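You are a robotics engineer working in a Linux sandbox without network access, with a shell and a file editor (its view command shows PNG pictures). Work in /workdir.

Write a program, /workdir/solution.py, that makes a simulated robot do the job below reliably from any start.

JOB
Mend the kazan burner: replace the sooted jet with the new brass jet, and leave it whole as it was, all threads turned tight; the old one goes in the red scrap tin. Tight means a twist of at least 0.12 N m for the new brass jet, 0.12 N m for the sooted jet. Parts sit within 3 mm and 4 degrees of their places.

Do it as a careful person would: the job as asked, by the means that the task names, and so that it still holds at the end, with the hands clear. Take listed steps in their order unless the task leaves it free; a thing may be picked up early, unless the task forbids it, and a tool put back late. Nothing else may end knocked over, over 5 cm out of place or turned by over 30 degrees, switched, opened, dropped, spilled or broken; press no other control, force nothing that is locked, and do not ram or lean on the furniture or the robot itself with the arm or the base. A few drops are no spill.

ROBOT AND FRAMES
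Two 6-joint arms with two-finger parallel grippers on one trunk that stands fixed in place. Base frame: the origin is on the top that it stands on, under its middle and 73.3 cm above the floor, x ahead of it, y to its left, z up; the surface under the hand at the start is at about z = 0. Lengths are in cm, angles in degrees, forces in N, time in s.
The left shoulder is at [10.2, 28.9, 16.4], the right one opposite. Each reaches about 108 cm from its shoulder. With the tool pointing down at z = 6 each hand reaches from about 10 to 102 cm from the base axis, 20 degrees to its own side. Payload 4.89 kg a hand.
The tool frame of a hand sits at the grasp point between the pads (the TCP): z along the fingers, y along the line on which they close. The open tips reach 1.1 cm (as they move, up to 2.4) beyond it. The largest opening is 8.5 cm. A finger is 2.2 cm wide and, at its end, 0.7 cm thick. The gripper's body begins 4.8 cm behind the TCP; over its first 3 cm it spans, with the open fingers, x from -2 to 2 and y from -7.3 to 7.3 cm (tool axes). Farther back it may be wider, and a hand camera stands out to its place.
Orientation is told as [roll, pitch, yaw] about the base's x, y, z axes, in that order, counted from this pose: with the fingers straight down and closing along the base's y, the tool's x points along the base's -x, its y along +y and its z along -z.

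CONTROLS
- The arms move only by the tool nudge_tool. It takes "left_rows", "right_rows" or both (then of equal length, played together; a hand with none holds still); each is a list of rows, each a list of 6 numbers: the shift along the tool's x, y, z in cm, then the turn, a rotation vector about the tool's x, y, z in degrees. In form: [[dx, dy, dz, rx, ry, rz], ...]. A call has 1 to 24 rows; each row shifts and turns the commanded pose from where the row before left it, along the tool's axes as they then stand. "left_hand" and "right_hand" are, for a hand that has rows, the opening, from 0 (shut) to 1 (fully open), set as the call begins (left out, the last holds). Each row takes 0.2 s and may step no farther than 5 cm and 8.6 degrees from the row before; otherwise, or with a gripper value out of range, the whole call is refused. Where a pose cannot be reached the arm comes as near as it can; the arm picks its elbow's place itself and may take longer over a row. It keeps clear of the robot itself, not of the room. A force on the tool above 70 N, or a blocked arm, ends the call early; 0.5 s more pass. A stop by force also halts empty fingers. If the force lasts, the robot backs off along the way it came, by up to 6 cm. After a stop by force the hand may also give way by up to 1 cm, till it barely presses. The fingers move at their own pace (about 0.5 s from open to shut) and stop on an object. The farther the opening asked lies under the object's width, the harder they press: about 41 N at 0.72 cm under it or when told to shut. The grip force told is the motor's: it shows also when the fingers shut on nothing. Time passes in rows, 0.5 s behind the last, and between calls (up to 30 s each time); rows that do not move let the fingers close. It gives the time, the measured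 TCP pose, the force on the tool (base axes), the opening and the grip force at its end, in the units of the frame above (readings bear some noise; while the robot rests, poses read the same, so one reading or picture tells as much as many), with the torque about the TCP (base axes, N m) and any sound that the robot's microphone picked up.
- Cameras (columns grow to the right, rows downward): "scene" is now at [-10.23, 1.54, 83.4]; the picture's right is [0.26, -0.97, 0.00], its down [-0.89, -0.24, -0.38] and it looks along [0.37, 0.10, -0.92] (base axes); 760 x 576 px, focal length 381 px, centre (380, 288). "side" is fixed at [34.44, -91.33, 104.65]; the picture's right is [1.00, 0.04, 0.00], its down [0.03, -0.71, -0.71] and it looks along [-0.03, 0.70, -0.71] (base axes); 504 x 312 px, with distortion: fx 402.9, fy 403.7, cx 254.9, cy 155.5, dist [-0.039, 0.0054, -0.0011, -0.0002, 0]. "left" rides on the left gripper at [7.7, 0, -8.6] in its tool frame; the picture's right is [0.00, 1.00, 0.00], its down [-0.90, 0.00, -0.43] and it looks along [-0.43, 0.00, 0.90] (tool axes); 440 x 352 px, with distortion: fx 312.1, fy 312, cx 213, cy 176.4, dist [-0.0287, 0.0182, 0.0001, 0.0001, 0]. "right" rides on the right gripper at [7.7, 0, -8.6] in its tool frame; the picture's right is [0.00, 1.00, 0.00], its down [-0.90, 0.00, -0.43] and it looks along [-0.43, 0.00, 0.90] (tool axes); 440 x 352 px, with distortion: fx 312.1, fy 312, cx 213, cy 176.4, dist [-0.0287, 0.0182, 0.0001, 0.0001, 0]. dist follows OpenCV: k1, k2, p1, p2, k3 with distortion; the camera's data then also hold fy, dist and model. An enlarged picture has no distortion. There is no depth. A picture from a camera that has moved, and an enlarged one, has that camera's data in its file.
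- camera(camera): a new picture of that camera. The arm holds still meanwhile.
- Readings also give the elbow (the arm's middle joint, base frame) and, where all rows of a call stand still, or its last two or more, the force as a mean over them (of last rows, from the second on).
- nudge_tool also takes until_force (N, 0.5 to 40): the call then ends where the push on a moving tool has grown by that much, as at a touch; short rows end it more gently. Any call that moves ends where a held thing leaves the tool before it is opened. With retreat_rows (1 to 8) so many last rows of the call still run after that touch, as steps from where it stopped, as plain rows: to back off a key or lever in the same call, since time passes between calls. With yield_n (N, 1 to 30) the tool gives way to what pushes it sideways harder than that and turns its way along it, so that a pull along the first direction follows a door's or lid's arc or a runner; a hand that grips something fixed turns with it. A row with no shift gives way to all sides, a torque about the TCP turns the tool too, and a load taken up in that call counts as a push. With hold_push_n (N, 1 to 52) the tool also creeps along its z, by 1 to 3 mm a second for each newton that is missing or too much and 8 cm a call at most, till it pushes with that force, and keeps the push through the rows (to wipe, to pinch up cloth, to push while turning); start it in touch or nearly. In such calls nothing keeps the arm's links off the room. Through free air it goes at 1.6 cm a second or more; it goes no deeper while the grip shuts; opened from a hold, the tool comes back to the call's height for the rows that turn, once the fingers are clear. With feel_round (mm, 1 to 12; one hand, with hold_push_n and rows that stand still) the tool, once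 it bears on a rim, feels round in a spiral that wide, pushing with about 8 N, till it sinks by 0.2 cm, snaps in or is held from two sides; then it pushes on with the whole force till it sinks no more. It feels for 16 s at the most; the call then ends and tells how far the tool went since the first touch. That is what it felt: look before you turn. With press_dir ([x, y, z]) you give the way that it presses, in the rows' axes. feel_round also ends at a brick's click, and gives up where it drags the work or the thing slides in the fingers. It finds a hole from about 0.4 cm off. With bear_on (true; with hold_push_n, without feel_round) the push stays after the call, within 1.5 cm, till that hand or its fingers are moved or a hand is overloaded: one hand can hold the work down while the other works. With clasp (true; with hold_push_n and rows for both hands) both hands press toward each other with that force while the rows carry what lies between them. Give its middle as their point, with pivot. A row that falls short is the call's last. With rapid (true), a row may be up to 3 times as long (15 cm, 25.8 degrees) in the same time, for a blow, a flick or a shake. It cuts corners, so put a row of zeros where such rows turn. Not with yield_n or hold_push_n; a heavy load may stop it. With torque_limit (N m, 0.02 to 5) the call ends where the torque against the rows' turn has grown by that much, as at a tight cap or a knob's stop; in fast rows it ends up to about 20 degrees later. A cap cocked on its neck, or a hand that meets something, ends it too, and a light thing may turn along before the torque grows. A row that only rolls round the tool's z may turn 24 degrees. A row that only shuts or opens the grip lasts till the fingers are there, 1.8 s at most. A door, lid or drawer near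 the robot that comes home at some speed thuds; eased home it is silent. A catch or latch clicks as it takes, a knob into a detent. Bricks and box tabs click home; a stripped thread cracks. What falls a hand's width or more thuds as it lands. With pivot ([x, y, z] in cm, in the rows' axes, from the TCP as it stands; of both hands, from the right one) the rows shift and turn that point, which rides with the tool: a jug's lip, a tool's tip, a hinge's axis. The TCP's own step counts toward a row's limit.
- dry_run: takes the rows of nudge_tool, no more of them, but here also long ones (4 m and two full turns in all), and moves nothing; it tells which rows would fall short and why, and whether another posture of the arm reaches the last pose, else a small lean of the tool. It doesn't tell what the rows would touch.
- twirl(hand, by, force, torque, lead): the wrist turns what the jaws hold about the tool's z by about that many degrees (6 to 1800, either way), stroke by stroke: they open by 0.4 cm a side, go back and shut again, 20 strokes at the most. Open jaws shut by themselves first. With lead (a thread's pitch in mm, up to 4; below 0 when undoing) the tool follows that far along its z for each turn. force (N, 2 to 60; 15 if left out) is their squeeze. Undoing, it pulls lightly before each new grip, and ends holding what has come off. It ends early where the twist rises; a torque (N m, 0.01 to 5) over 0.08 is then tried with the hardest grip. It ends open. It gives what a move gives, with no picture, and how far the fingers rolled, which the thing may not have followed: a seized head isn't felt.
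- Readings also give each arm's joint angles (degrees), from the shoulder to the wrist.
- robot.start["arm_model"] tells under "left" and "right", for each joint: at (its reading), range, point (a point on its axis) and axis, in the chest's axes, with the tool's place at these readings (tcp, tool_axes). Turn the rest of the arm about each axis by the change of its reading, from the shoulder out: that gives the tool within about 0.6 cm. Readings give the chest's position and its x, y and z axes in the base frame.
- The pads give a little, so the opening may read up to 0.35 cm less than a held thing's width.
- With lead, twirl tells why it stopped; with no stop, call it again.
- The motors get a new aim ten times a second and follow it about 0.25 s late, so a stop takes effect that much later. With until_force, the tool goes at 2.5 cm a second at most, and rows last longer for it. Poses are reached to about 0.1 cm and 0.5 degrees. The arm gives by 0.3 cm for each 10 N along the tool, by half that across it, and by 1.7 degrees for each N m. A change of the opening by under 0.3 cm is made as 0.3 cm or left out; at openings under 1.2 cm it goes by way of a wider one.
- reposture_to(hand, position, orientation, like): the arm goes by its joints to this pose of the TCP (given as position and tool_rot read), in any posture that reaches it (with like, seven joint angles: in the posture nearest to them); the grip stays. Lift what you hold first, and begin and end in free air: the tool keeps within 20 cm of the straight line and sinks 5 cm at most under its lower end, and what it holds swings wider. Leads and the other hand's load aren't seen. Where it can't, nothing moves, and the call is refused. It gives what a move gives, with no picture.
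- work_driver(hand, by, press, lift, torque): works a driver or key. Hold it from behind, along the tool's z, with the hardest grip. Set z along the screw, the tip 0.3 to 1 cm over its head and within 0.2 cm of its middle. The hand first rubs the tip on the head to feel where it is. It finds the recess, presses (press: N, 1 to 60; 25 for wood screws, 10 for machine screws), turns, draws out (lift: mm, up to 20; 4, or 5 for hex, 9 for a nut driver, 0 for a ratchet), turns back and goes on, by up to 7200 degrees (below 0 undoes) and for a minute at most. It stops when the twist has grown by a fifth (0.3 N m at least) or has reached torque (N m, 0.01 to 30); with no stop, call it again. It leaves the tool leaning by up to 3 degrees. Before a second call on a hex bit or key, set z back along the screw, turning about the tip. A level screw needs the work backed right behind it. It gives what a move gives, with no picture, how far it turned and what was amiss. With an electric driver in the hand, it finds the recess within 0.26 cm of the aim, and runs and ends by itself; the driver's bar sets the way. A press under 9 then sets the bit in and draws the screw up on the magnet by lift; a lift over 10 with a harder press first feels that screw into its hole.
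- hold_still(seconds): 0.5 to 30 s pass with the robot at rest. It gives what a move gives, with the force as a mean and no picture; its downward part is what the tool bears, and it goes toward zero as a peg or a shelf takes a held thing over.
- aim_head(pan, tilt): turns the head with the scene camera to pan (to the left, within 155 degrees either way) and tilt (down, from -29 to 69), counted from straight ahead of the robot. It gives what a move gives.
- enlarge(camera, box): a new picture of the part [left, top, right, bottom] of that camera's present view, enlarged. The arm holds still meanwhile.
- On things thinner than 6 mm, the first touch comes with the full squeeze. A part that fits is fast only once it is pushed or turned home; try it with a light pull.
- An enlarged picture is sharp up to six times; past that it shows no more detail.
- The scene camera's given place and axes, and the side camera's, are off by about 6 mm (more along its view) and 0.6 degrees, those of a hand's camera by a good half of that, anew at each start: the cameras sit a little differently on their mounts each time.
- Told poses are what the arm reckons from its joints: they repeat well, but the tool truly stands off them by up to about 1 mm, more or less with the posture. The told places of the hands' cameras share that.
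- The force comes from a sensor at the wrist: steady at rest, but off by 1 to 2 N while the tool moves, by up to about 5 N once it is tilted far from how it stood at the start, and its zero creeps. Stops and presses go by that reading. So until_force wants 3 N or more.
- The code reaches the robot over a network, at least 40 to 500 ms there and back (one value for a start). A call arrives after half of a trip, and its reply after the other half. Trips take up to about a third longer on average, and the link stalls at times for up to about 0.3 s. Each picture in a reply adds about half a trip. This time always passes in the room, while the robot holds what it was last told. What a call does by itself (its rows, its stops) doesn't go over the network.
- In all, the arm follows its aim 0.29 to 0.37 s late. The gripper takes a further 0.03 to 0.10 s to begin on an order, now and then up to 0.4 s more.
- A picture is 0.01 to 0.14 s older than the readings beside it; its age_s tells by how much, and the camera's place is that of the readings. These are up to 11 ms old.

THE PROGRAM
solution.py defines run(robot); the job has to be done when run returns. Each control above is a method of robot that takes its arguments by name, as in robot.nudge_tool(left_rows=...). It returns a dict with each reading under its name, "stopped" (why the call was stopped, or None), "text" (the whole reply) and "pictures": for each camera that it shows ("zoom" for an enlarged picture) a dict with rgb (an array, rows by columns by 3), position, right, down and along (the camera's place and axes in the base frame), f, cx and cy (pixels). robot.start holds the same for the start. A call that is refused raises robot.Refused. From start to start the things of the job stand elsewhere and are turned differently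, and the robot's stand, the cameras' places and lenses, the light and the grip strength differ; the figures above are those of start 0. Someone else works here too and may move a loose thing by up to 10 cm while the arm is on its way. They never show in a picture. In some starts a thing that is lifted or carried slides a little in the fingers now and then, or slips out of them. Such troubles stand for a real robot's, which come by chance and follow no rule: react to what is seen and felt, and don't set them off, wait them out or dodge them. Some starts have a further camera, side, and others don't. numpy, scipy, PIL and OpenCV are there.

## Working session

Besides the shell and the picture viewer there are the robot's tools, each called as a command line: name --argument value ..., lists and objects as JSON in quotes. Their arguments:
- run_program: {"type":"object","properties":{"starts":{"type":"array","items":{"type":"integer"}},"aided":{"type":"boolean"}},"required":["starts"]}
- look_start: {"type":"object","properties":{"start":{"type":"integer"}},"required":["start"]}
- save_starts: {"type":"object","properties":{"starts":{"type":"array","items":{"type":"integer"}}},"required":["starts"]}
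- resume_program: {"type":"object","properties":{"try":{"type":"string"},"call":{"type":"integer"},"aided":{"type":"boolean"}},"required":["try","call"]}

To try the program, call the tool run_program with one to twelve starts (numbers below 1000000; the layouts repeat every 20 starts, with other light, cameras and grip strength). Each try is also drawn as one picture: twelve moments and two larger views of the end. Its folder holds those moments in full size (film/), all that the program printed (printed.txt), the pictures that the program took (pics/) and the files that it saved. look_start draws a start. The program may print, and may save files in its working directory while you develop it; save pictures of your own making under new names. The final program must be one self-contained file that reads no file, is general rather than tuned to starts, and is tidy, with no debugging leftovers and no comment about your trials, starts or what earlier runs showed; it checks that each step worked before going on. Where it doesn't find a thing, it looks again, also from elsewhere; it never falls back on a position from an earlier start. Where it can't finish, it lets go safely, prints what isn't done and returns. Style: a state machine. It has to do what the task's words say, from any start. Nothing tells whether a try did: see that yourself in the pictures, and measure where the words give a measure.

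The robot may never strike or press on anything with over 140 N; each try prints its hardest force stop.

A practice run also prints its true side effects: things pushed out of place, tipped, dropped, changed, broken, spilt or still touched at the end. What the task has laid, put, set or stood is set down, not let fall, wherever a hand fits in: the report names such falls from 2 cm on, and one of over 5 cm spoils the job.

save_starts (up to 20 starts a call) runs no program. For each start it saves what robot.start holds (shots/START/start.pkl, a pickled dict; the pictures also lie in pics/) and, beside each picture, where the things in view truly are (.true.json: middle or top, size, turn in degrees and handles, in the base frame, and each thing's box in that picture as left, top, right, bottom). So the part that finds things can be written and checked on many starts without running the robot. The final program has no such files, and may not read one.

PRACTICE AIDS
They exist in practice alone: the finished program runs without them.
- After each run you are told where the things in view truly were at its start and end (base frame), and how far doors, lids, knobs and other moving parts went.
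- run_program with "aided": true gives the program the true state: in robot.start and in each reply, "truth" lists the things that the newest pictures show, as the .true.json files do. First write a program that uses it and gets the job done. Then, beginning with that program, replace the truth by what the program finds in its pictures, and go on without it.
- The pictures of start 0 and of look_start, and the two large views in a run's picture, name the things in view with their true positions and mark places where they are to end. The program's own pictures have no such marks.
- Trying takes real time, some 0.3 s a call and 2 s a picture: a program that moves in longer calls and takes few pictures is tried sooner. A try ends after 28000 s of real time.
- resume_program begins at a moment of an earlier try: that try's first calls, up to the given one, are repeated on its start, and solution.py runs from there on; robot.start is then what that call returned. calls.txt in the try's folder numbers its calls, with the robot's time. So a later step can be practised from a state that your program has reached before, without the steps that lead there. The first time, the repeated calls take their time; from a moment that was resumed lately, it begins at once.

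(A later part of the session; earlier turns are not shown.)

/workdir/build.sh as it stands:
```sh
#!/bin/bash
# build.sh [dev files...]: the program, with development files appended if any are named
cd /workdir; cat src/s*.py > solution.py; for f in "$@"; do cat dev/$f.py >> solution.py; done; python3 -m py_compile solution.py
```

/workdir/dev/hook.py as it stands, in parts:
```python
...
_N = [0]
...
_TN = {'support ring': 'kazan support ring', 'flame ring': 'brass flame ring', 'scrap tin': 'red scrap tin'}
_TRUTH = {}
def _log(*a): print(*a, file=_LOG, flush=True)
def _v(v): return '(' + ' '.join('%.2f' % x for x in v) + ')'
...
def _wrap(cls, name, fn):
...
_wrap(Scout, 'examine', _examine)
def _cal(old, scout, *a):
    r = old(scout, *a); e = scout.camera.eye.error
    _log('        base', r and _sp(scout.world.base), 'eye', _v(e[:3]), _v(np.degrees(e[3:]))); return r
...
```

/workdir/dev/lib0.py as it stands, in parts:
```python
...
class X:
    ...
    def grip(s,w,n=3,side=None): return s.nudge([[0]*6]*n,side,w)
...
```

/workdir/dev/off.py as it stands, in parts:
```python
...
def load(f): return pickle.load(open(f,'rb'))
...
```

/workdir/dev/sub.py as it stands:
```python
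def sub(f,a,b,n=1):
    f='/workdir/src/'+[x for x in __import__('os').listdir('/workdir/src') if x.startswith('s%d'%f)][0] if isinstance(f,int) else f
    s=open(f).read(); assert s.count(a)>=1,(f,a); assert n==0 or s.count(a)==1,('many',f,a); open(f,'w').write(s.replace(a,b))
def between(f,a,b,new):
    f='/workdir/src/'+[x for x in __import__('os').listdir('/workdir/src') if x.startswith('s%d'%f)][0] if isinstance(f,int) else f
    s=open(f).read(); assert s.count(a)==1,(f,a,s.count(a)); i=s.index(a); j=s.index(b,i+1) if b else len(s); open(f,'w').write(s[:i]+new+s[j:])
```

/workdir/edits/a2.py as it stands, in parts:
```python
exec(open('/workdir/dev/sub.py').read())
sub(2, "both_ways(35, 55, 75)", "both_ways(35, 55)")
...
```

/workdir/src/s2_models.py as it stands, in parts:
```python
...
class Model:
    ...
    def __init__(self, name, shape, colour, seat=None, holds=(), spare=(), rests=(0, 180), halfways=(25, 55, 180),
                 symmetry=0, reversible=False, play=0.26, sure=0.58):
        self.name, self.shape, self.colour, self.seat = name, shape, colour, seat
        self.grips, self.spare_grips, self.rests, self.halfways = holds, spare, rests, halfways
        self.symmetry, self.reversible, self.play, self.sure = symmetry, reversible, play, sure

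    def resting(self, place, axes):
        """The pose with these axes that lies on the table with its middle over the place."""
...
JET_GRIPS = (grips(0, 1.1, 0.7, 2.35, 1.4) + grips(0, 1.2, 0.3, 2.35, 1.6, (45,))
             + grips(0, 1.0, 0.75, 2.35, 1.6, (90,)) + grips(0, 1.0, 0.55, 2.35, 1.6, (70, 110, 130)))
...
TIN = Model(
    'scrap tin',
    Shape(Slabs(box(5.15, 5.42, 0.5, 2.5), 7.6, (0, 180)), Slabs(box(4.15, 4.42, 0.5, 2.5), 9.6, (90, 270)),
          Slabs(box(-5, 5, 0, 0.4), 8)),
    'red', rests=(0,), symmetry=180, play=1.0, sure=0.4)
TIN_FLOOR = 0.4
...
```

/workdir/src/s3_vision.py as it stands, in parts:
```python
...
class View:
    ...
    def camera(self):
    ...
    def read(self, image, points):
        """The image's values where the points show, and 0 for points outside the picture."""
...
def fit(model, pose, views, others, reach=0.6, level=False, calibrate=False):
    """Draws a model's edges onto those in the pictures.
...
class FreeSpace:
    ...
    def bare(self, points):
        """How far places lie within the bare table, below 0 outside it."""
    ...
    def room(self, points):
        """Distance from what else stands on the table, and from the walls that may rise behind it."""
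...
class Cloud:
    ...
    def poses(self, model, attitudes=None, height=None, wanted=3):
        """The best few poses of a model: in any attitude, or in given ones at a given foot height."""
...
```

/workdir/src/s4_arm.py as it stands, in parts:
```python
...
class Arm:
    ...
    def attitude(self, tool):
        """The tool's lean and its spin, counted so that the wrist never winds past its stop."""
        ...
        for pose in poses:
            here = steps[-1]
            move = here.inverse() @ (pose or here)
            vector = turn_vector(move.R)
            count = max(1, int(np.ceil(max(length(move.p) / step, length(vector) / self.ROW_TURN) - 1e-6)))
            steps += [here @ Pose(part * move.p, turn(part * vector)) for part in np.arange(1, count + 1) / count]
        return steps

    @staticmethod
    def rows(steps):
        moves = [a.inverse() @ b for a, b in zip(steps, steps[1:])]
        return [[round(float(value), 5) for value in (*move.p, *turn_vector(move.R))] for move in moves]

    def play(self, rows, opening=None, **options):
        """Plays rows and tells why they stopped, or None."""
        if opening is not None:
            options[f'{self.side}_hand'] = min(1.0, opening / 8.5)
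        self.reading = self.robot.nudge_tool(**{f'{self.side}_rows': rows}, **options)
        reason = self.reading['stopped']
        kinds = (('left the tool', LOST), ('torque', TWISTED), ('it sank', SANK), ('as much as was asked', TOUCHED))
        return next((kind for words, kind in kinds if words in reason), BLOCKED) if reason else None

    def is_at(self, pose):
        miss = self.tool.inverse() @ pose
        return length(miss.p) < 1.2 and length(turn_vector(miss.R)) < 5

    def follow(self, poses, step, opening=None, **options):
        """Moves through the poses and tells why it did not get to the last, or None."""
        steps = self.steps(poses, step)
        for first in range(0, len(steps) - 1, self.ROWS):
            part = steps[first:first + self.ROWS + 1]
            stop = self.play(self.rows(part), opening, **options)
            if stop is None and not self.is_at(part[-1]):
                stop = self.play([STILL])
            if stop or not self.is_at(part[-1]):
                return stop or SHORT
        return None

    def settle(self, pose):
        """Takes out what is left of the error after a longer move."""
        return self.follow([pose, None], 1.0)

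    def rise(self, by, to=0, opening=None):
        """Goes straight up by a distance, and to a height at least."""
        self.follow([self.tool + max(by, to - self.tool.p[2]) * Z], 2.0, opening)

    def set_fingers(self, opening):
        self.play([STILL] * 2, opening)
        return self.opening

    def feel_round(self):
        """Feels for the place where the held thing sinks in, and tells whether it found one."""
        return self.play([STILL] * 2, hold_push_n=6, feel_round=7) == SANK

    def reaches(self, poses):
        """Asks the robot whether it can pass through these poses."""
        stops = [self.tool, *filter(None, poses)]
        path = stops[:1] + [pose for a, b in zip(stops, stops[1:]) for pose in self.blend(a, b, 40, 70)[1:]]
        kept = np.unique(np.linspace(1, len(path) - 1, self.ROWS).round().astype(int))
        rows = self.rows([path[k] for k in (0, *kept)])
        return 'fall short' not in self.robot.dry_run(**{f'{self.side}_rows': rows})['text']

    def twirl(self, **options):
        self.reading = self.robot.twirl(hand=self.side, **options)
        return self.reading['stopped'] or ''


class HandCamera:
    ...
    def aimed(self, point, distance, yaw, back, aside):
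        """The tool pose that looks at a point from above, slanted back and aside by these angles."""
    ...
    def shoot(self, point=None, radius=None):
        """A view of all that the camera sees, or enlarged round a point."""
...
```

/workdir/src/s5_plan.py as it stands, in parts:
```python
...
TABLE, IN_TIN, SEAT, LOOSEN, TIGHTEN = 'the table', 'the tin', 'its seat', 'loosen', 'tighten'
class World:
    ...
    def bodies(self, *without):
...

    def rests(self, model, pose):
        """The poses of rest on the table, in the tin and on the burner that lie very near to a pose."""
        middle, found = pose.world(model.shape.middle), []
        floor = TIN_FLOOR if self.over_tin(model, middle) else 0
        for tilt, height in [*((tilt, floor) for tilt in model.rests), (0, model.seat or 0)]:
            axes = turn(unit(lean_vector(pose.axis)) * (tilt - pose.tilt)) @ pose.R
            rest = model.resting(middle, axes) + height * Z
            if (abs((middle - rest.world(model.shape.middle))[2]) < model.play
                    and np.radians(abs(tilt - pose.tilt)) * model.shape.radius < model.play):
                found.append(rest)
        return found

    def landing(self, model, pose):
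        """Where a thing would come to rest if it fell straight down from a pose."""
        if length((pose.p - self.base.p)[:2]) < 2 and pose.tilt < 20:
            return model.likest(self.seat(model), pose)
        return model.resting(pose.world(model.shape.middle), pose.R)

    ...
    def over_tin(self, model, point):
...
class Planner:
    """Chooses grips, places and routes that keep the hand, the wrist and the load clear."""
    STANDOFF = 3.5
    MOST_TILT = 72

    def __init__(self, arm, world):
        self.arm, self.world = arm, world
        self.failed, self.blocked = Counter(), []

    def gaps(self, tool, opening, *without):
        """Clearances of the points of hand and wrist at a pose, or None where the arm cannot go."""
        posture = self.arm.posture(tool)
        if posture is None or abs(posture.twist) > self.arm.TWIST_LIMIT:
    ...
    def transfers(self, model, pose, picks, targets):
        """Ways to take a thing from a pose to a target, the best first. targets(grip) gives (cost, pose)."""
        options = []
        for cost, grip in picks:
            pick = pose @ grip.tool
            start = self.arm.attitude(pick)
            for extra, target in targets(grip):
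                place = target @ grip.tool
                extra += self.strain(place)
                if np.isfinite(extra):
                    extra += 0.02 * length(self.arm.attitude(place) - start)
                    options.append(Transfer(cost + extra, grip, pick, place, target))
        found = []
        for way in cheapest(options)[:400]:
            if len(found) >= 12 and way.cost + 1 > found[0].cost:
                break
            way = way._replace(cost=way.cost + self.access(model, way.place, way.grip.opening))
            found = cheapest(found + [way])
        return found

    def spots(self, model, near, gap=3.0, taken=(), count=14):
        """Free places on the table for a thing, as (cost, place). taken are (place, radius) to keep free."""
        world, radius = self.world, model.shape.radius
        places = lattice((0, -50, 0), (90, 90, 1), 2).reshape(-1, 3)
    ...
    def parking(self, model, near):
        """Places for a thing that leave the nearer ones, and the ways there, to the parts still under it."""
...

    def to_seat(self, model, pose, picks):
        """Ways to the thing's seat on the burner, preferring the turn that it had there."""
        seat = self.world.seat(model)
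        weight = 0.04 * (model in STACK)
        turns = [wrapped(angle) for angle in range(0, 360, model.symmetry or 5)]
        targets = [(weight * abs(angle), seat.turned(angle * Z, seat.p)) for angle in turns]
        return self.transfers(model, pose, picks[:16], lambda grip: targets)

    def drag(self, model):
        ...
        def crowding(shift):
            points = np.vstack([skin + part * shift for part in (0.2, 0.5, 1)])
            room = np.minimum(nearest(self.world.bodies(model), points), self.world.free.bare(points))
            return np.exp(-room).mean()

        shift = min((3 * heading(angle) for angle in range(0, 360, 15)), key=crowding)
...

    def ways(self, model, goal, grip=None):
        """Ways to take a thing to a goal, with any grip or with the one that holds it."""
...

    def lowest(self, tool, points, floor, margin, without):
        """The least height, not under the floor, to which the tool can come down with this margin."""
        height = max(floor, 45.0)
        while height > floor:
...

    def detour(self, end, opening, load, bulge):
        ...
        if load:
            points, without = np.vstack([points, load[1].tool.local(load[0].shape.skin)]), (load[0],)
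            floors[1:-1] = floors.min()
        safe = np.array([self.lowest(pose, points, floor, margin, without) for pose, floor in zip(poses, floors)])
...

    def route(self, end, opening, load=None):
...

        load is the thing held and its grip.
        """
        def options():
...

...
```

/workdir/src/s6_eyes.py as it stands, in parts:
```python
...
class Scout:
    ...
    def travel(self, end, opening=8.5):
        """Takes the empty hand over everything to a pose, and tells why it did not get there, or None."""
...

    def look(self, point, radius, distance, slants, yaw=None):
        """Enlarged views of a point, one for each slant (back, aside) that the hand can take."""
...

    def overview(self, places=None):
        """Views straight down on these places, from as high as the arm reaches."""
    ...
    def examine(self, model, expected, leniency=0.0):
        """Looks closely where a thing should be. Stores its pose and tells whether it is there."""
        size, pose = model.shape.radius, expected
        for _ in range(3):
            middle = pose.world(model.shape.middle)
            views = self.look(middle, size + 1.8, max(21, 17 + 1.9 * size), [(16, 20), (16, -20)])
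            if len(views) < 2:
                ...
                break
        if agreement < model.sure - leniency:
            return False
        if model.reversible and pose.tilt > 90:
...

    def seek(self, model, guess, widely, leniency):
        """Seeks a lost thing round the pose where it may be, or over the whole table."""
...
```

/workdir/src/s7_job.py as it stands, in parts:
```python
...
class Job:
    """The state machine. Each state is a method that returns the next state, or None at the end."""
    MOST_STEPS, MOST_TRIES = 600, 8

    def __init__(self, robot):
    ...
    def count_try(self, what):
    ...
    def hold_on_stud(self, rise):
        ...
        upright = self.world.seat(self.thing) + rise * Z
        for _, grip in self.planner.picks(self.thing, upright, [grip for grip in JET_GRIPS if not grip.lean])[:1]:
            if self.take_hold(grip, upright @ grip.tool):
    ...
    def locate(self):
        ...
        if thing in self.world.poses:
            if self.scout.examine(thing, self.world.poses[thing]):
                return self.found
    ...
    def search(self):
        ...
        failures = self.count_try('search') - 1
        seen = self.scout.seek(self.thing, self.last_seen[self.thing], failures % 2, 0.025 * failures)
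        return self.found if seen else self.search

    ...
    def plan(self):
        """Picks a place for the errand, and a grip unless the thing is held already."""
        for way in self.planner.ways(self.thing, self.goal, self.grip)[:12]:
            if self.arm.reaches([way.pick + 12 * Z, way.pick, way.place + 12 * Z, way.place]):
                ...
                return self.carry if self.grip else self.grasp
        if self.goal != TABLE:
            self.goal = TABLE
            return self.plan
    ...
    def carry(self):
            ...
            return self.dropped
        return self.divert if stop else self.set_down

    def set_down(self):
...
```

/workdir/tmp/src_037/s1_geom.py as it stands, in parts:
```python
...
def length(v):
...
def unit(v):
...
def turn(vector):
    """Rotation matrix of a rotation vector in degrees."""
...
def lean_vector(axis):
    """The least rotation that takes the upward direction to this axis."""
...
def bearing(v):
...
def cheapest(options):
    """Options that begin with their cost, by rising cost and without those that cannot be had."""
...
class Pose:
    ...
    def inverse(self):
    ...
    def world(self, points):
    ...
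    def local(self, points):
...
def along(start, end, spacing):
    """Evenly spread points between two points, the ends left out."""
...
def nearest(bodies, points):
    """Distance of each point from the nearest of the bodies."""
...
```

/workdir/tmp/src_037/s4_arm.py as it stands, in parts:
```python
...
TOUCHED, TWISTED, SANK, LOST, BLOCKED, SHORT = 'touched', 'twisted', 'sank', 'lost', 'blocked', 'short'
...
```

```bash
cd /workdir && cat > edits/a3.py <<'EOF'
exec(open('/workdir/dev/sub.py').read())
between(5, "    def rests(self, model, pose):", "    def landing(", '''    def rests(self, model, pose):
        """The poses of rest on the table, in the tin and on the burner that lie near a pose, the nearest first."""
        middle, skin, found = pose.world(model.shape.middle), pose.world(model.shape.skin), []
        alone = np.minimum(nearest(self.bodies(model), skin), self.free.bare(skin)).min() > 0.7
        floor = TIN_FLOOR if self.over_tin(model, middle) else 0
        for tilt, height in [*((tilt, floor) for tilt in model.rests), (0, model.seat or 0)]:
            axes = turn(unit(lean_vector(pose.axis)) * (tilt - pose.tilt)) @ pose.R
            rest = model.resting(middle, axes) + height * Z
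            found.append((max(abs((middle - rest.world(model.shape.middle))[2]),
                              np.radians(abs(tilt - pose.tilt)) * model.shape.radius), rest))
        return [rest for off, rest in cheapest(found) if off < model.play * (2.5 if alone else 1)]

''')
sub(5, "    MOST_TILT = 72\n", "    MOST_TILT, MOST_LEAN = 72, 52\n")
sub(5, '''            found = cheapest(found + [way])
        return found
''', '''            found = cheapest(found + [way])
        return found[:12]

    def workable(self, way):
        return self.arm.reaches([way.pick + 12 * Z, way.pick, way.place + 12 * Z, way.place])
''')
between(5, "    @staticmethod\n    def spun_for(", "    def to_seat(", '''    @staticmethod
    def varied(picks, count=8):
        """The best few picks of each lean."""
        leans = sorted({grip.lean for _, grip in picks})
        return [pick for lean in leans for pick in [pick for pick in picks if pick[1].lean == lean][:count]]

    @staticmethod
    def spun_for(grip, pose):
        """A tilted pose, spun about the thing's axis so that the hand lies square to it, either way up."""
        across = min(grip.tool.R.T[1::-1], key=lambda side: round(abs(side[2]), 2))
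        return [pose @ Pose(R=turn((square - bearing(across)) * Z)) for square in (90, 270)]

    @staticmethod
    def lays(model, tilt, spots):
        """Poses of a thing with this tilt at the spots, facing any way, as (cost, pose)."""
        return [(cost, model.resting(place, turn(facing * Z) @ turn(tilt * Y)) + place[2] * Z)
                for cost, place in spots for facing in range(0, 360, 30)]

    def raisings(self, model, pose, picks, spots):
        """Ways to stand a thing upright at one of the spots, facing any way."""
        targets = [(cost, Pose(place, turn(yaw * Z))) for cost, place in spots
                   for yaw in pose.yaw + np.arange(0, 360, 30)]
        upright = [(cost, grip) for cost, grip in self.varied(picks) if grip.lean <= self.MOST_LEAN]
        return self.transfers(model, pose, upright, lambda grip: targets)

    def layings(self, model, pose, picks, lays):
        """Ways to lay a thing in one of these poses."""
        return self.transfers(model, pose, self.varied(picks), lambda grip: [
            (cost, spun) for cost, laid in lays for spun in self.spun_for(grip, laid)])

    def onward(self, model, laid):
        """The cost of standing up a thing that lies in a pose, infinite where that cannot be done."""
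        picks = self.picks(model, laid, [grip for grip in model.grips if grip.lean <= self.MOST_LEAN])[:2]
        ways = self.raisings(model, laid, picks, [(0, laid.world(model.shape.middle) * [1, 1, 0])])
        return next((way.cost for way in ways[:2] if self.workable(way)), np.inf)

    def to_table(self, model, pose, picks):
        """Ways to stand a thing upright on the table, and after them ways to bring it nearer to that."""
        yield from self.raisings(model, pose, picks, self.parking(model, pose.p))
        spots = self.spots(model, pose.p, 8.0, count=4) or self.spots(model, pose.p, count=4)
        for tilt in model.halfways:
            lays = self.lays(model, tilt, spots)
            if tilt % 180 and tilt in model.rests:
                lays = cheapest((cost + self.onward(model, laid), laid) for cost, laid in lays)
            yield from self.layings(model, pose, picks, lays)

    def to_tin(self, model, pose, picks):
        """Ways to put a thing in the middle of the tin, standing or lying."""
        spots = [(0, self.world.poses[TIN].p * [1, 1, 0] + TIN_FLOOR * Z)]
        return cheapest(self.raisings(model, pose, picks, spots)
                        + self.layings(model, pose, picks, self.lays(model, 90, spots)))

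''')
sub(5, '''            return np.exp(-room).mean()
''', '''            above = self.world.room(middle + shift + np.outer([10, 15, 20, 25], Z), model)
            return np.exp(-room).mean() + np.exp(-above / 5).mean()
''')
between(5, "    def ways(self, model, goal", "    def lowest(", '''    def way(self, model, goal, grip=None):
        """The best way to take a thing to a goal, with any grip or with the one that holds it, or None."""
        pose = self.arm.tool @ grip.tool.inverse() if grip else self.world.poses[model]
        ways = {TABLE: self.to_table, IN_TIN: self.to_tin, SEAT: self.to_seat}[goal]
        kinds = [model.straight_grips] if goal == SEAT else [model.grips, model.spare_grips]
        choices = [[(0, grip)]] if grip else (self.picks(model, pose, among) for among in kinds)
        return next((way for picks in choices if picks for way in ways(model, pose, picks) if self.workable(way)), None)

''')
sub(2, '''        self.symmetry, self.reversible,''', '''        self.straight_grips = [grip for grip in holds if not grip.lean]
        self.symmetry, self.reversible,''')
sub(5, '''            points, without = np.vstack([points, load[1].tool.local(load[0].shape.skin)]), (load[0],)
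''', '''            model, grip = load
            held = grip.tool.local(model.shape.skin)
            points, without = np.vstack([points, held, held + grip.depth * Z]), (model,)
''')
sub(5, "        load is the thing held and its grip.\n", "        load is the thing held and its grip. It is given room to hang from the very fingertips.\n")

# s6
between(6, "    def look(self, point", "    def overview(", '''    def vantages(self, point, distance, slant, yaw, earlier):
        """Tool poses from which to look at a point: handy, past the clutter and apart from earlier views."""
        middle, now = bearing(point - self.arm.root), self.arm.attitude(self.arm.tool)[2]
        yaws, options = middle + np.arange(-120, 151, 30) if yaw is None else [yaw], []
        for further, angle in itertools.product((0, 7, 14), yaws):
            tool = self.camera.aimed(point, distance + further, angle, *slant)
            eye = (tool @ self.camera.mount).p
            flaws = sum(length(eye - view.told.p) < distance / 3 for view in earlier) * 5 * (yaw is None)
            if self.world.free:
                flaws += (self.world.free.room(along(point + 2 * Z, eye, 1.0)) < 0.5).sum()
            options.append((abs(angle - now) + abs(angle - middle) / 3 + 100 * further + 300 * flaws, tool))
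        return [tool for _, tool in cheapest(options)]

    def look(self, point, radius, distance, slants, yaw=None):
        """Enlarged views of a point, one for each slant (back, aside) that the hand can take."""
        views = []
        for slant in slants:
            for tool in self.vantages(point, distance, slant, yaw, views):
                gaps = self.planner.gaps(tool, 8.5)
                stop = self.travel(tool) if gaps is not None and gaps.min() > 3 else SHORT
                if stop is None:
                    views.append(self.camera.shoot(point, radius))
                if stop != SHORT:
                    break
        return views

''')
sub(6, '''        """Looks closely where a thing should be. Stores its pose and tells whether it is there."""
''', '''        """Looks closely where a thing should be. Stores its pose and tells whether it is there.

        A fit that bears out the expected pose may be poorer by the leniency.
        """
''')
sub(6, "        if agreement < model.sure - leniency:\n", """        borne_out = length(pose.p - expected.p) < 1 and pose.axis @ expected.axis > 0.95
        if agreement < model.sure - leniency * borne_out:
""")
sub(6, "    def seek(self, model", '''    def in_hand(self, model, expected):
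        """The pose of a held thing where it has clearly moved in the fingers, else None."""
        views = [self.camera.shoot(expected.world(model.shape.middle), model.shape.radius + 2.5)]
        found = [fit(model, expected + -sag * Z, views, self.world.bodies(model)) for sag in (0, 0.7, 1.4)]
        seen = max(found, key=lambda seen: seen.merit)
        moved = length(seen.pose.world(model.shape.skin) - expected.world(model.shape.skin)).max()
        return seen.pose if seen.agreement > model.sure and moved > 0.6 else None

    def seek(self, model''')

# s7
sub(7, "    MOST_STEPS, MOST_TRIES = 600, 8\n", "    MOST_STEPS, MOST_TRIES, LENIENCY = 800, 12, 0.13\n")
sub(7, "self.scout.examine(thing, self.world.poses[thing]):", "self.scout.examine(thing, self.world.poses[thing], self.LENIENCY):")
sub(7, """        seen = self.scout.seek(self.thing, self.last_seen[self.thing], failures % 2, 0.025 * failures)
""", """        leniency = self.LENIENCY * min(1, failures / 3)
        seen = self.scout.seek(self.thing, self.last_seen[self.thing], failures % 2, leniency)
""")
between(7, "        for way in self.planner.ways(", "        if self.goal != TABLE:\n            self.goal = TABLE", '''        self.way = self.planner.way(self.thing, self.goal, self.grip)
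        if self.way:
            return self.carry if self.grip else self.grasp
''')
sub(7, "[grip for grip in JET_GRIPS if not grip.lean])[:1]", "self.thing.straight_grips)[:1]")
sub(7, '''        return self.divert if stop else self.set_down
''', '''        return self.divert if stop else self.inspect

    def inspect(self):
        """Looks whether the thing still sits in the fingers as it was taken, and plans anew where it has moved."""
        pose = self.scout.in_hand(self.thing, self.arm.tool @ self.grip.tool.inverse())
        if pose and self.count_try('slide') % 3:
            self.grip = self.grip._replace(tool=pose.inverse() @ self.arm.tool, depth=0.3)
            return self.plan
        return self.set_down
''')
sub('/workdir/dev/hook.py', "def _cal(old", '''def _in_hand(old, scout, model, expected):
    fits = []; g = globals(); f0 = g['fit']
    g['fit'] = lambda *a, **k: (fits.append(f0(*a, **k)), fits[-1])[1]
    try: r = old(scout, model, expected)
    finally: g['fit'] = f0
    t = _TRUTH.get(_TN.get(model.name, model.name)); b = max(fits, key=lambda s: s.merit); m = model.shape.middle; R = scout.arm.tool.R
    _log('        held v%d' % (_N[0] - 1), model.name, 'SLID' if r else 'ok', 'ag %.2f' % b.agreement, 'fit', _v((b.pose.world(m) - expected.world(m)) @ R), 't%.1f/%.1f' % (b.pose.tilt, expected.tilt),
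         t and 'true %s t%s' % (_v((t['centre'] - expected.world(m)) @ R), t['tilt']) or '')
    return r
_wrap(Scout, 'in_hand', _in_hand)
def _cal(old''')
EOF
python3 edits/a3.py && ./build.sh hook && (python3 dev/t4.py 039_start17 31 "new brass jet"; python3 dev/t4.py 039_start7 50 "burner head"; python3 dev/t6.py 039_start1 "sooted jet" 26 27 28)
```

```text
fit 1.9 [17.49 -4.67  2.03] tilt 126.1 yaw 122.0 ag 0.70 su 0.99
plan 2.8 1
  cost 27.4 lean 130 w 4.0/2.4 pick [17.6 -3.9  3.2] [ -5.  20. -69.] -> [42.75 44.7   1.19] tilt 90.0 yaw 90.0
plan 0.4 1
  cost 11.5 lean 45 w 4.0/2.4 pick [41.4 47.   2.7] [-39. -22. 120.] -> [42. 46.  0.] tilt 0.0 yaw 30.0
fit 3.0 [38.57 13.05  3.13] tilt 73.0 yaw -18.6 ag 0.62 su 0.42
plan 6.0 1
  cost 18.9 lean 90 w 3.0/1.6 pick [43.3 11.6 10.9] [ -6. -16.  72.] -> [50.23 39.07  2.46] tilt 65.5 yaw -60.0
plan 0.5 1
  cost 5.2 lean 0 w 5.3/3.9 pick [50.4 31.6  5.4] [ 57.  33. -60.] -> [50. 38.  0.] tilt 0.0 yaw -30.0
[52.2  3.5  1.2] 126
3.6509783267974854
[53.17  2.79  2.08] tilt 126.4 yaw 152.1 ag 0.59 su 0.31 odd 0.02 [-0.01 -0.01 -0.01]
[52.16  3.46 -0.12] tilt 5.3 yaw 49.0 ag 0.62 su 0.24 odd 0.23 [ 0.08 -0.1   0.17]
[51.86  1.75  1.88] tilt 104.9 yaw 75.3 ag 0.47 su 0.26 odd 0.25 [ 0.03 -0.34  0.29]
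[ 5.225e+01  3.820e+00 -3.000e-02] tilt 19.5 yaw -159.9 ag 0.59 su 0.23 odd 0.42 [ 0.04 -0.18  0.19]
[52.63  3.28 -0.22] tilt 19.1 yaw -33.8 ag 0.62 su 0.26 odd 0.61 [-0.    0.02 -0.  ]
[51.53  3.36  1.41] tilt 123.7 yaw 70.2 ag 0.50 su 0.30 odd 0.61 [ 0.55  0.08 -0.63]
[52.75  3.68 -0.24] tilt 24.7 yaw 59.3 ag 0.55 su 0.25 odd 0.73 [-0.04 -0.03 -0.07]
[52.47  3.1   1.92] tilt 154.9 yaw -124.7 ag 0.57 su 0.30 odd 0.96 [-0.12  0.11 -0.63]
```

run_program --starts '[1,7,9,11,14,15,17,19,2,3,4,5]' --aided true

```text
start 1: the program ran to its end; ended at 1224 s after 672 calls; force stops 0; side effects: none; picture: runs/042_start1/film.png
truly, at the start (base frame, cm): burner head middle [37.0, 15.0, 6.9], turned -90.0 degrees; brass flame ring middle [37.0, 15.0, 10.9], turned -90.0 degrees; flame cap middle [37.0, 15.0, 11.8], turned -90.0 degrees; kazan support ring middle [37.0, 15.0, 13.5], turned -90.0 degrees; new brass jet middle [25.0, 0.0, 1.2], turned -105.0 degrees; gorelka scrap top [29.0, -15.0, 0.4], turned -90.0 degrees; leaflet middle [60.0, -19.1, 13.3], turned -84.0 degrees; red scrap tin middle [29.0, -15.0, 1.3], turned -90.0 degrees
truly, at the end (base frame, cm): burner head middle [58.1, 33.9, 3.9], turned -91.0 degrees; brass flame ring middle [64.1, 14.0, 0.9], turned -91.0 degrees; flame cap middle [34.2, 47.9, 0.7], turned -96.0 degrees; kazan support ring middle [8.0, -22.1, 1.7], turned -90.0 degrees; new brass jet middle [44.0, 46.0, 1.5], turned 77.0 degrees; sooted jet middle [39.7, 11.0, 2.0], turned 106.0 degrees; gorelka scrap top [29.0, -15.0, 0.4], turned -90.0 degrees; red scrap tin middle [29.0, -15.0, 1.3], turned -90.0 degrees; leaflet middle [60.0, -19.1, 13.3], turned -84.0 degrees
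Stopped (sooted jet: no success with "the tin"). Not done: the new jet is not tight on the burner; the old jet is not in the tin; the burner head is not in its place; the flame ring is not in its place; the flame cap is not in its place; the support ring is not in its place.

start 7: the program ran to its end; ended at 762 s after 362 calls; force stops 0; side effects: none; picture: runs/042_start7/film.png
truly, at the start (base frame, cm): burner head middle [32.0, 10.0, 6.9], turned -90.0 degrees; brass flame ring middle [32.0, 10.0, 10.9], turned -90.0 degrees; flame cap middle [32.0, 10.0, 11.8], turned -90.0 degrees; kazan support ring middle [32.0, 10.0, 13.5], turned -90.0 degrees; new brass jet middle [33.5, -21.9, 1.2], turned -52.0 degrees; gorelka scrap top [30.7, -10.4, 0.4], turned -97.0 degrees; leaflet middle [48.8, -22.5, 13.3], turned -87.0 degrees; red scrap tin middle [30.7, -10.4, 1.3], turned -97.0 degrees
truly, at the end (base frame, cm): burner head middle [42.0, 36.0, 3.9], turned -89.0 degrees; brass flame ring middle [61.9, 30.0, 0.9], turned -89.0 degrees; flame cap middle [36.0, 61.9, 0.7], turned -90.0 degrees; kazan support ring middle [12.1, -24.1, 1.7], turned -90.0 degrees; new brass jet middle [32.0, 10.0, 6.5], turned -150.0 degrees; sooted jet middle [30.8, -10.5, 1.6], turned -30.0 degrees; gorelka scrap top [30.7, -10.4, 0.4], turned -97.0 degrees; red scrap tin middle [30.7, -10.4, 1.3], turned -97.0 degrees
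Stopped (no place for the new brass jet). Not done: the new jet is not tight on the burner; the burner head is not in its place; the flame ring is not in its place; the flame cap is not in its place; the support ring is not in its place.

start 9: the program ran to its end; ended at 628 s after 306 calls; force stops 0; side effects: none; picture: runs/042_start9/film.png
truly, at the start (base frame, cm): burner head middle [32.0, 10.0, 6.9], turned -90.0 degrees; brass flame ring middle [32.0, 10.0, 10.9], turned -90.0 degrees; flame cap middle [32.0, 10.0, 11.8], turned -90.0 degrees; kazan support ring middle [32.0, 10.0, 13.5], turned -90.0 degrees; new brass jet middle [9.5, -3.7, 1.2], turned 35.0 degrees; sooted jet middle [32.0, 10.0, 6.1], turned -90.0 degrees; gorelka scrap top [22.2, -9.8, 0.4], turned 55.0 degrees; leaflet middle [56.6, -15.7, 13.3], turned -86.0 degrees; red scrap tin middle [22.2, -9.8, 1.3], turned 55.0 degrees
truly, at the end (base frame, cm): burner head middle [58.0, 20.1, 3.9], turned -91.0 degrees; brass flame ring middle [40.0, 32.0, 0.9], turned -91.0 degrees; flame cap middle [60.0, 50.0, 0.7], turned -91.0 degrees; kazan support ring middle [32.0, -29.9, 1.7], turned -90.0 degrees; new brass jet middle [52.0, 38.1, 1.5], turned 174.0 degrees; sooted jet middle [22.2, -9.8, 1.9], turned -10.0 degrees; gorelka scrap top [22.2, -9.8, 0.4], turned 55.0 degrees; red scrap tin middle [22.2, -9.8, 1.3], turned 55.0 degrees; leaflet middle [56.6, -15.7, 13.3], turned -86.0 degrees
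Stopped (no place for the sooted jet). Not done: the new jet is not tight on the burner; the old jet is not in the tin; the burner head is not in its place; the flame ring is not in its place; the flame cap is not in its place; the support ring is not in its place.

start 11: the program ran to its end; ended at 666 s after 348 calls; force stops 0; side effects: none; picture: runs/042_start11/film.png
truly, at the start (base frame, cm): burner head middle [32.0, 10.0, 6.9], turned -90.0 degrees; brass flame ring middle [32.0, 10.0, 10.9], turned -90.0 degrees; flame cap middle [32.0, 10.0, 11.8], turned -90.0 degrees; kazan support ring middle [32.0, 10.0, 13.5], turned -90.0 degrees; new brass jet middle [13.0, 5.3, 1.2], turned 107.0 degrees; gorelka scrap top [13.7, -10.9, 0.4], turned 93.0 degrees; leaflet middle [54.5, -13.0, 13.3], turned -90.0 degrees
truly, at the end (base frame, cm): burner head middle [58.0, 22.1, 3.9], turned -90.0 degrees; brass flame ring middle [32.0, -16.1, 0.9], turned -92.0 degrees; flame cap middle [38.0, 57.9, 0.7], turned -90.0 degrees; kazan support ring middle [60.0, 47.9, 1.7], turned -90.0 degrees; new brass jet middle [32.0, 10.0, 6.5], turned -166.0 degrees; sooted jet middle [13.6, -10.9, 1.9], turned -17.0 degrees; gorelka scrap top [13.7, -10.9, 0.4], turned 93.0 degrees; leaflet middle [54.5, -13.0, 13.3], turned -90.0 degrees
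Stopped (no place for the new brass jet). Not done: the new jet is not tight on the burner; the burner head is not in its place; the flame ring is not in its place; the flame cap is not in its place; the support ring is not in its place.

start 14: the program ran to its end; ended at 948 s after 487 calls; force stops 0; side effects: none; picture: runs/042_start14/film.png
truly, at the start (base frame, cm): burner head middle [32.0, 10.0, 6.9], turned -90.0 degrees; brass flame ring middle [32.0, 10.0, 10.9], turned -90.0 degrees; flame cap middle [32.0, 10.0, 11.8], turned -90.0 degrees; kazan support ring middle [32.0, 10.0, 13.5], turned -90.0 degrees; new brass jet middle [25.2, -11.4, 1.2], turned 130.0 degrees; gorelka scrap top [12.9, -4.0, 0.4], turned 88.0 degrees; leaflet middle [57.8, -6.3, 13.3], turned -90.0 degrees
truly, at the end (base frame, cm): burner head middle [60.1, 30.0, 3.9], turned -91.0 degrees; brass flame ring middle [42.6, 34.0, 0.9], turned -91.0 degrees; flame cap middle [60.0, 52.0, 0.7], turned -89.0 degrees; kazan support ring middle [34.0, 60.0, 1.7], turned -90.0 degrees; new brass jet middle [46.1, 6.2, 1.2], turned -34.0 degrees; gorelka scrap top [12.9, -4.0, 0.4], turned 88.0 degrees; leaflet middle [57.9, -6.4, 13.3], turned -90.0 degrees
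Stopped (new brass jet: no success with "drag"). Not done: the new jet is not tight on the burner; the burner head is not in its place; the flame ring is not in its place; the flame cap is not in its place; the support ring is not in its place.

start 15: the program ran to its end; ended at 788 s after 338 calls; force stops 0; side effects: none; picture: runs/042_start15/film.png
truly, at the start (base frame, cm): burner head middle [32.0, 10.0, 6.9], turned -90.0 degrees; brass flame ring middle [32.0, 10.0, 10.9], turned -90.0 degrees; flame cap middle [32.0, 10.0, 11.8], turned -90.0 degrees; kazan support ring middle [32.0, 10.0, 13.5], turned -90.0 degrees; new brass jet middle [32.0, -8.8, 1.2], turned -95.0 degrees; gorelka scrap top [14.1, -8.9, 0.4], turned -26.0 degrees; leaflet middle [52.8, -5.9, 13.3], turned -90.0 degrees
truly, at the end (base frame, cm): burner head middle [42.0, 36.1, 3.9], turned -89.0 degrees; flame cap middle [62.0, 50.0, 0.7], turned -90.0 degrees; kazan support ring middle [33.9, 60.0, 1.7], turned -90.0 degrees; new brass jet middle [32.0, 10.0, 6.5], turned -120.0 degrees; sooted jet middle [14.1, -8.7, 1.9], turned -68.0 degrees; gorelka scrap top [14.1, -8.9, 0.4], turned -26.0 degrees; leaflet middle [52.8, -5.9, 13.3], turned -90.0 degrees
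Stopped (no place for the new brass jet). Not done: the new jet is not tight on the burner; the burner head is not in its place; the flame ring is not in its place; the flame cap is not in its place; the support ring is not in its place.

start 17: the program ran to its end; ended at 667 s after 344 calls; force stops 0; side effects: none; picture: runs/042_start17/film.png
truly, at the start (base frame, cm): burner head middle [37.0, 15.0, 6.9], turned -90.0 degrees; brass flame ring middle [37.0, 15.0, 10.9], turned -90.0 degrees; flame cap middle [37.0, 15.0, 11.8], turned -90.0 degrees; kazan support ring middle [37.0, 15.0, 13.5], turned -90.0 degrees; new brass jet middle [19.1, -2.4, 1.2], turned 170.0 degrees; gorelka scrap top [25.5, -12.0, 0.4], turned 76.0 degrees; leaflet middle [64.3, -7.3, 13.3], turned -86.0 degrees; red scrap tin middle [25.5, -12.0, 1.3], turned 76.0 degrees
truly, at the end (base frame, cm): burner head middle [57.9, 36.0, 3.9], turned -90.0 degrees; brass flame ring middle [43.9, -8.0, 0.9], turned -89.0 degrees; flame cap middle [33.7, 56.9, 0.7], turned -91.0 degrees; kazan support ring middle [40.0, -30.0, 1.7], turned -90.0 degrees; new brass jet middle [42.0, 48.1, 1.5], turned 45.0 degrees; sooted jet middle [25.5, -12.0, 1.9], turned -81.0 degrees; gorelka scrap top [25.5, -12.0, 0.4], turned 76.0 degrees; red scrap tin middle [25.5, -12.0, 1.3], turned 76.0 degrees
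Stopped (no place for the sooted jet). Not done: the new jet is not tight on the burner; the old jet is not in the tin; the burner head is not in its place; the flame ring is not in its place; the flame cap is not in its place; the support ring is not in its place.

start 19: the program ran to its end; ended at 672 s after 303 calls; force stops 0; side effects: none; picture: runs/042_start19/film.png
truly, at the start (base frame, cm): burner head middle [32.0, 10.0, 6.9], turned -90.0 degrees; brass flame ring middle [32.0, 10.0, 10.9], turned -90.0 degrees; flame cap middle [32.0, 10.0, 11.8], turned -90.0 degrees; kazan support ring middle [32.0, 10.0, 13.5], turned -90.0 degrees; new brass jet middle [41.7, -8.4, 1.2], turned -108.0 degrees; gorelka scrap top [12.4, -9.5, 0.4], turned 99.0 degrees; leaflet middle [60.8, -6.9, 13.3], turned -91.0 degrees
truly, at the end (base frame, cm): burner head middle [42.0, 36.0, 3.9], turned -90.0 degrees; brass flame ring middle [60.0, 48.0, 0.9], turned -90.0 degrees; flame cap middle [62.0, 24.0, 0.7], turned -90.0 degrees; kazan support ring middle [22.1, -31.9, 1.7], turned -90.0 degrees; new brass jet middle [35.3, 6.5, 2.0], turned 2.0 degrees; gorelka scrap top [12.4, -9.5, 0.4], turned 99.0 degrees; leaflet middle [60.8, -6.9, 13.3], turned -91.0 degrees
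Stopped (no place for the new brass jet). Not done: the new jet is not tight on the burner; the burner head is not in its place; the flame ring is not in its place; the flame cap is not in its place; the support ring is not in its place.

start 2: the program ran to its end; ended at 554 s after 224 calls; force stops 0; side effects: none; picture: runs/042_start2/film.png
truly, at the start (base frame, cm): burner head middle [37.0, 15.0, 6.9], turned -90.0 degrees; brass flame ring middle [37.0, 15.0, 10.9], turned -90.0 degrees; flame cap middle [37.0, 15.0, 11.8], turned -90.0 degrees; kazan support ring middle [37.0, 15.0, 13.5], turned -90.0 degrees; new brass jet middle [27.5, -3.7, 1.2], turned 153.0 degrees; gorelka scrap top [29.0, -15.0, 0.4], turned -90.0 degrees; leaflet middle [65.1, 1.1, 13.3], turned -93.0 degrees
truly, at the end (base frame, cm): burner head middle [46.0, 42.1, 3.9], turned -90.0 degrees; brass flame ring middle [43.9, -6.0, 0.9], turned -89.0 degrees; flame cap middle [64.0, 54.0, 0.7], turned -90.0 degrees; kazan support ring middle [36.0, 65.9, 1.7], turned -90.0 degrees; new brass jet middle [22.0, 0.0, 1.5], turned -28.0 degrees; sooted jet middle [29.0, -15.0, 1.9], turned -138.0 degrees; gorelka scrap top [29.0, -15.0, 0.4], turned -90.0 degrees; red scrap tin middle [29.0, -15.0, 1.3], turned -90.0 degrees
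Stopped (no place for the sooted jet). Not done: the new jet is not tight on the burner; the old jet is not in the tin; the burner head is not in its place; the flame ring is not in its place; the flame cap is not in its place; the support ring is not in its place.

start 3: the program ran to its end; ended at 276 s after 217 calls; force stops 0; side effects: none; picture: runs/042_start3/film.png
truly, at the start (base frame, cm): burner head middle [37.0, 5.0, 6.9], turned -90.0 degrees; brass flame ring middle [37.0, 5.0, 10.9], turned -90.0 degrees; flame cap middle [37.0, 5.0, 11.8], turned -90.0 degrees; kazan support ring middle [37.0, 5.0, 13.5], turned -90.0 degrees; new brass jet middle [24.5, -27.3, 1.2], turned -119.0 degrees; gorelka scrap top [20.4, -3.8, 0.4], turned 74.0 degrees; leaflet middle [62.7, -10.7, 13.3], turned -99.0 degrees
truly, at the end (base frame, cm): burner head middle [37.0, 5.0, 6.9], turned -90.0 degrees; brass flame ring middle [37.0, 5.0, 10.9], turned -90.0 degrees; flame cap middle [37.0, 5.0, 11.8], turned -90.0 degrees; kazan support ring middle [37.0, 5.0, 13.5], turned -90.0 degrees; new brass jet middle [30.3, -24.1, 1.2], turned -29.0 degrees; gorelka scrap top [20.4, -3.8, 0.4], turned 74.0 degrees; red scrap tin middle [20.4, -3.8, 1.3], turned 74.0 degrees; leaflet middle [62.7, -10.7, 13.3], turned -99.0 degrees
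Stopped (new brass jet: no success with "the table"). Not done: the new jet is not tight on the burner; the old jet is not in the tin.

start 4: the program ran to its end; ended at 569 s after 275 calls; force stops 1, the hardest at 70 N; side effects: none; picture: runs/042_start4/film.png
truly, at the start (base frame, cm): burner head middle [37.0, 5.0, 6.9], turned -90.0 degrees; brass flame ring middle [37.0, 5.0, 10.9], turned -90.0 degrees; flame cap middle [37.0, 5.0, 11.8], turned -90.0 degrees; kazan support ring middle [37.0, 5.0, 13.5], turned -90.0 degrees; new brass jet middle [39.5, -9.8, 1.2], turned 104.0 degrees; gorelka scrap top [20.4, -7.9, 0.4], turned -86.0 degrees; leaflet middle [63.5, -15.4, 13.3], turned -97.0 degrees
truly, at the end (base frame, cm): burner head middle [42.3, 32.1, 3.9], turned -88.0 degrees; brass flame ring middle [36.0, -20.0, 0.9], turned -91.0 degrees; flame cap middle [61.9, 44.0, 0.7], turned -91.0 degrees; kazan support ring middle [39.9, 56.0, 1.7], turned -90.0 degrees; new brass jet middle [58.0, 28.0, 1.5], turned -135.0 degrees; sooted jet middle [56.0, 16.1, 1.5], turned 149.0 degrees; gorelka scrap top [20.4, -7.9, 0.4], turned -86.0 degrees; leaflet middle [63.5, -15.4, 13.3], turned -97.0 degrees
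Stopped (no place for the sooted jet). Not done: the new jet is not tight on the burner; the old jet is not in the tin; the burner head is not in its place; the flame ring is not in its place; the flame cap is not in its place; the support ring is not in its place.

start 5: the program ran to its end; ended at 719 s after 363 calls; force stops 0; side effects: none; picture: runs/042_start5/film.png
truly, at the start (base frame, cm): burner head middle [37.0, 15.0, 6.9], turned -90.0 degrees; brass flame ring middle [37.0, 15.0, 10.9], turned -90.0 degrees; flame cap middle [37.0, 15.0, 11.8], turned -90.0 degrees; kazan support ring middle [37.0, 15.0, 13.5], turned -90.0 degrees; new brass jet middle [13.4, 4.7, 1.2], turned 82.0 degrees; gorelka scrap top [30.4, -10.1, 0.4], turned 175.0 degrees; leaflet middle [64.3, -15.6, 13.3], turned -85.0 degrees; red scrap tin middle [30.4, -10.1, 1.3], turned 175.0 degrees
truly, at the end (base frame, cm): burner head middle [62.1, 27.7, 3.9], turned -87.0 degrees; brass flame ring middle [36.2, 60.1, 0.9], turned -91.0 degrees; flame cap middle [56.0, 50.0, 0.7], turned -90.0 degrees; kazan support ring middle [12.1, -22.1, 1.7], turned -90.0 degrees; new brass jet middle [46.7, 14.2, 1.2], turned -67.0 degrees; sooted jet middle [30.5, -10.7, 1.6], turned 90.0 degrees; gorelka scrap top [30.4, -10.1, 0.4], turned 175.0 degrees
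Stopped (no place for the new brass jet). Not done: the new jet is not tight on the burner; the burner head is not in its place; the flame ring is not in its place; the flame cap is not in its place; the support ring is not in its place.
```

```bash
cd /workdir && grep -h " held " runs/042_start*/log.txt | sed 's/  */ /g' | awk '{print}' | sort -k3,4 | cut -c1-130 | awk 'NR%3==0' | head -80
```

```text
 twirl {'by': -1800, 'lead': -1.25, 'force': 30, 'torque': 0.3} -> it has come off its thread and is still held -360.0 (32.08 9.95
 twirl {'by': -1800, 'lead': -1.25, 'force': 30, 'torque': 0.3} -> it has come off its thread and is still held -540.0 (36.96 15.0
 twirl {'by': -1800, 'lead': -1.25, 'force': 30, 'torque': 0.3} -> it has come off its thread and is still held -721.0 (32.05 10.0
 held v26 burner head ok ag 0.88 fit (0.29 -0.00 -0.01) t2.6/0.2 true (-0.01 -0.03 0.01) t1
 held v29 burner head ok ag 0.93 fit (0.08 -0.03 -0.00) t2.5/0.2 true (-0.00 -0.02 -0.09) t1
 held v32 burner head ok ag 0.76 fit (0.00 0.06 0.05) t1.3/0.1 true (-0.25 0.01 -0.01) t4
 held v38 burner head ok ag 0.73 fit (0.32 0.04 -0.02) t3.2/0.4 true (-0.06 -0.02 0.00) t1
 held v20 flame cap ok ag 0.83 fit (-0.10 -0.01 -0.03) t1.4/0.1 true (-0.00 -0.03 -0.05) t0
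 held v23 flame cap ok ag 0.84 fit (-0.10 0.09 -0.14) t1.2/0.1 true (-0.06 -0.03 0.05) t0
 held v28 flame cap ok ag 0.85 fit (0.10 0.02 -0.04) t0.6/0.3 true (0.01 0.01 0.08) t0
 held v23 flame ring ok ag 0.89 fit (0.14 -0.04 0.18) t0.4/0.3 true (0.04 0.01 0.06) t0
 held v26 flame ring ok ag 0.91 fit (-0.28 0.16 0.26) t0.7/0.2 true (-0.04 -0.03 0.04) t1
 held v31 flame ring ok ag 0.89 fit (-0.13 0.11 0.20) t0.5/0.1 true (0.03 0.01 0.15) t1
 held v39 flame ring ok ag 0.89 fit (-0.05 0.03 0.09) t0.5/0.1 true (0.05 0.02 -0.00) t1
 held v14 new brass jet ok ag 0.89 fit (-0.03 0.01 0.09) t74.7/90.2 true (0.21 -0.02 0.04) t90
 held v14 new brass jet ok ag 0.95 fit (0.18 0.10 -0.27) t92.0/89.9 true (0.09 0.01 0.01) t90
 held v14 new brass jet ok ag 0.98 fit (0.05 0.02 -0.06) t0.9/0.2 true (0.05 0.03 -0.08) t0
 held v17 new brass jet ok ag 0.95 fit (-0.03 -0.16 -0.05) t1.4/0.1 true (-0.05 -0.01 -0.04) t1
 held v17 new brass jet ok ag 0.97 fit (0.03 -0.07 0.06) t1.5/0.2 true (-0.02 -0.06 0.03) t0
 held v18 new brass jet ok ag 0.96 fit (-0.12 0.06 0.19) t93.4/90.4 true (-0.10 0.01 0.04) t90
 held v21 new brass jet ok ag 0.98 fit (0.07 -0.06 -0.05) t89.5/89.9 true (0.03 0.08 0.07) t90
 held v24 new brass jet ok ag 0.97 fit (-0.15 -0.03 -0.13) t2.2/0.1 true (-0.07 0.04 -0.03) t0
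 held v43 new brass jet ok ag 0.79 fit (-0.01 0.00 -0.04) t0.3/0.2 true (-0.83 0.10 0.78) t21
 held v48 new brass jet ok ag 0.82 fit (0.07 -0.07 0.03) t4.0/0.3 true (-0.80 -0.13 0.97) t19
 held v54 new brass jet SLID ag 0.73 fit (0.46 -0.13 -0.10) t19.2/0.4 true (-0.06 -0.03 -0.02) t0
 held v31 sooted jet ok ag 0.52 fit (3.55 -0.13 -4.84) t59.3/0.1 true (-0.04 -0.05 0.07) t1
 held v35 sooted jet SLID ag 0.61 fit (-0.58 0.02 1.10) t9.0/0.4 true (-0.10 -0.01 -0.01) t1
 held v37 sooted jet SLID ag 0.63 fit (2.75 -0.25 -3.51) t28.1/0.2 true (-0.01 -0.01 0.06) t1
 held v39 sooted jet ok ag 0.56 fit (3.17 0.05 -4.32) t47.8/0.2 true (0.00 0.02 0.14) t1
 held v43 sooted jet ok ag 0.55 fit (1.86 -0.04 -2.23) t23.8/0.1 true (-0.01 0.08 -0.09) t0
 held v48 sooted jet SLID ag 0.86 fit (0.12 -0.05 0.03) t19.7/0.3 true (0.07 -0.00 0.09) t1
 held v17 support ring ok ag 0.88 fit (-0.12 0.07 0.05) t1.5/0.2 true (-0.08 0.13 -0.02) t1
 held v20 support ring ok ag 0.90 fit (-0.05 0.02 -0.08) t1.1/0.0 true (-0.09 0.09 -0.07) t1
 held v21 support ring SLID ag 0.62 fit (0.18 0.01 -0.29) t3.4/0.2 true (0.02 0.01 -0.01) t2
 held v25 support ring ok ag 0.79 fit (-0.05 0.05 0.08) t1.0/0.4 true (0.12 -0.02 0.04) t1
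```

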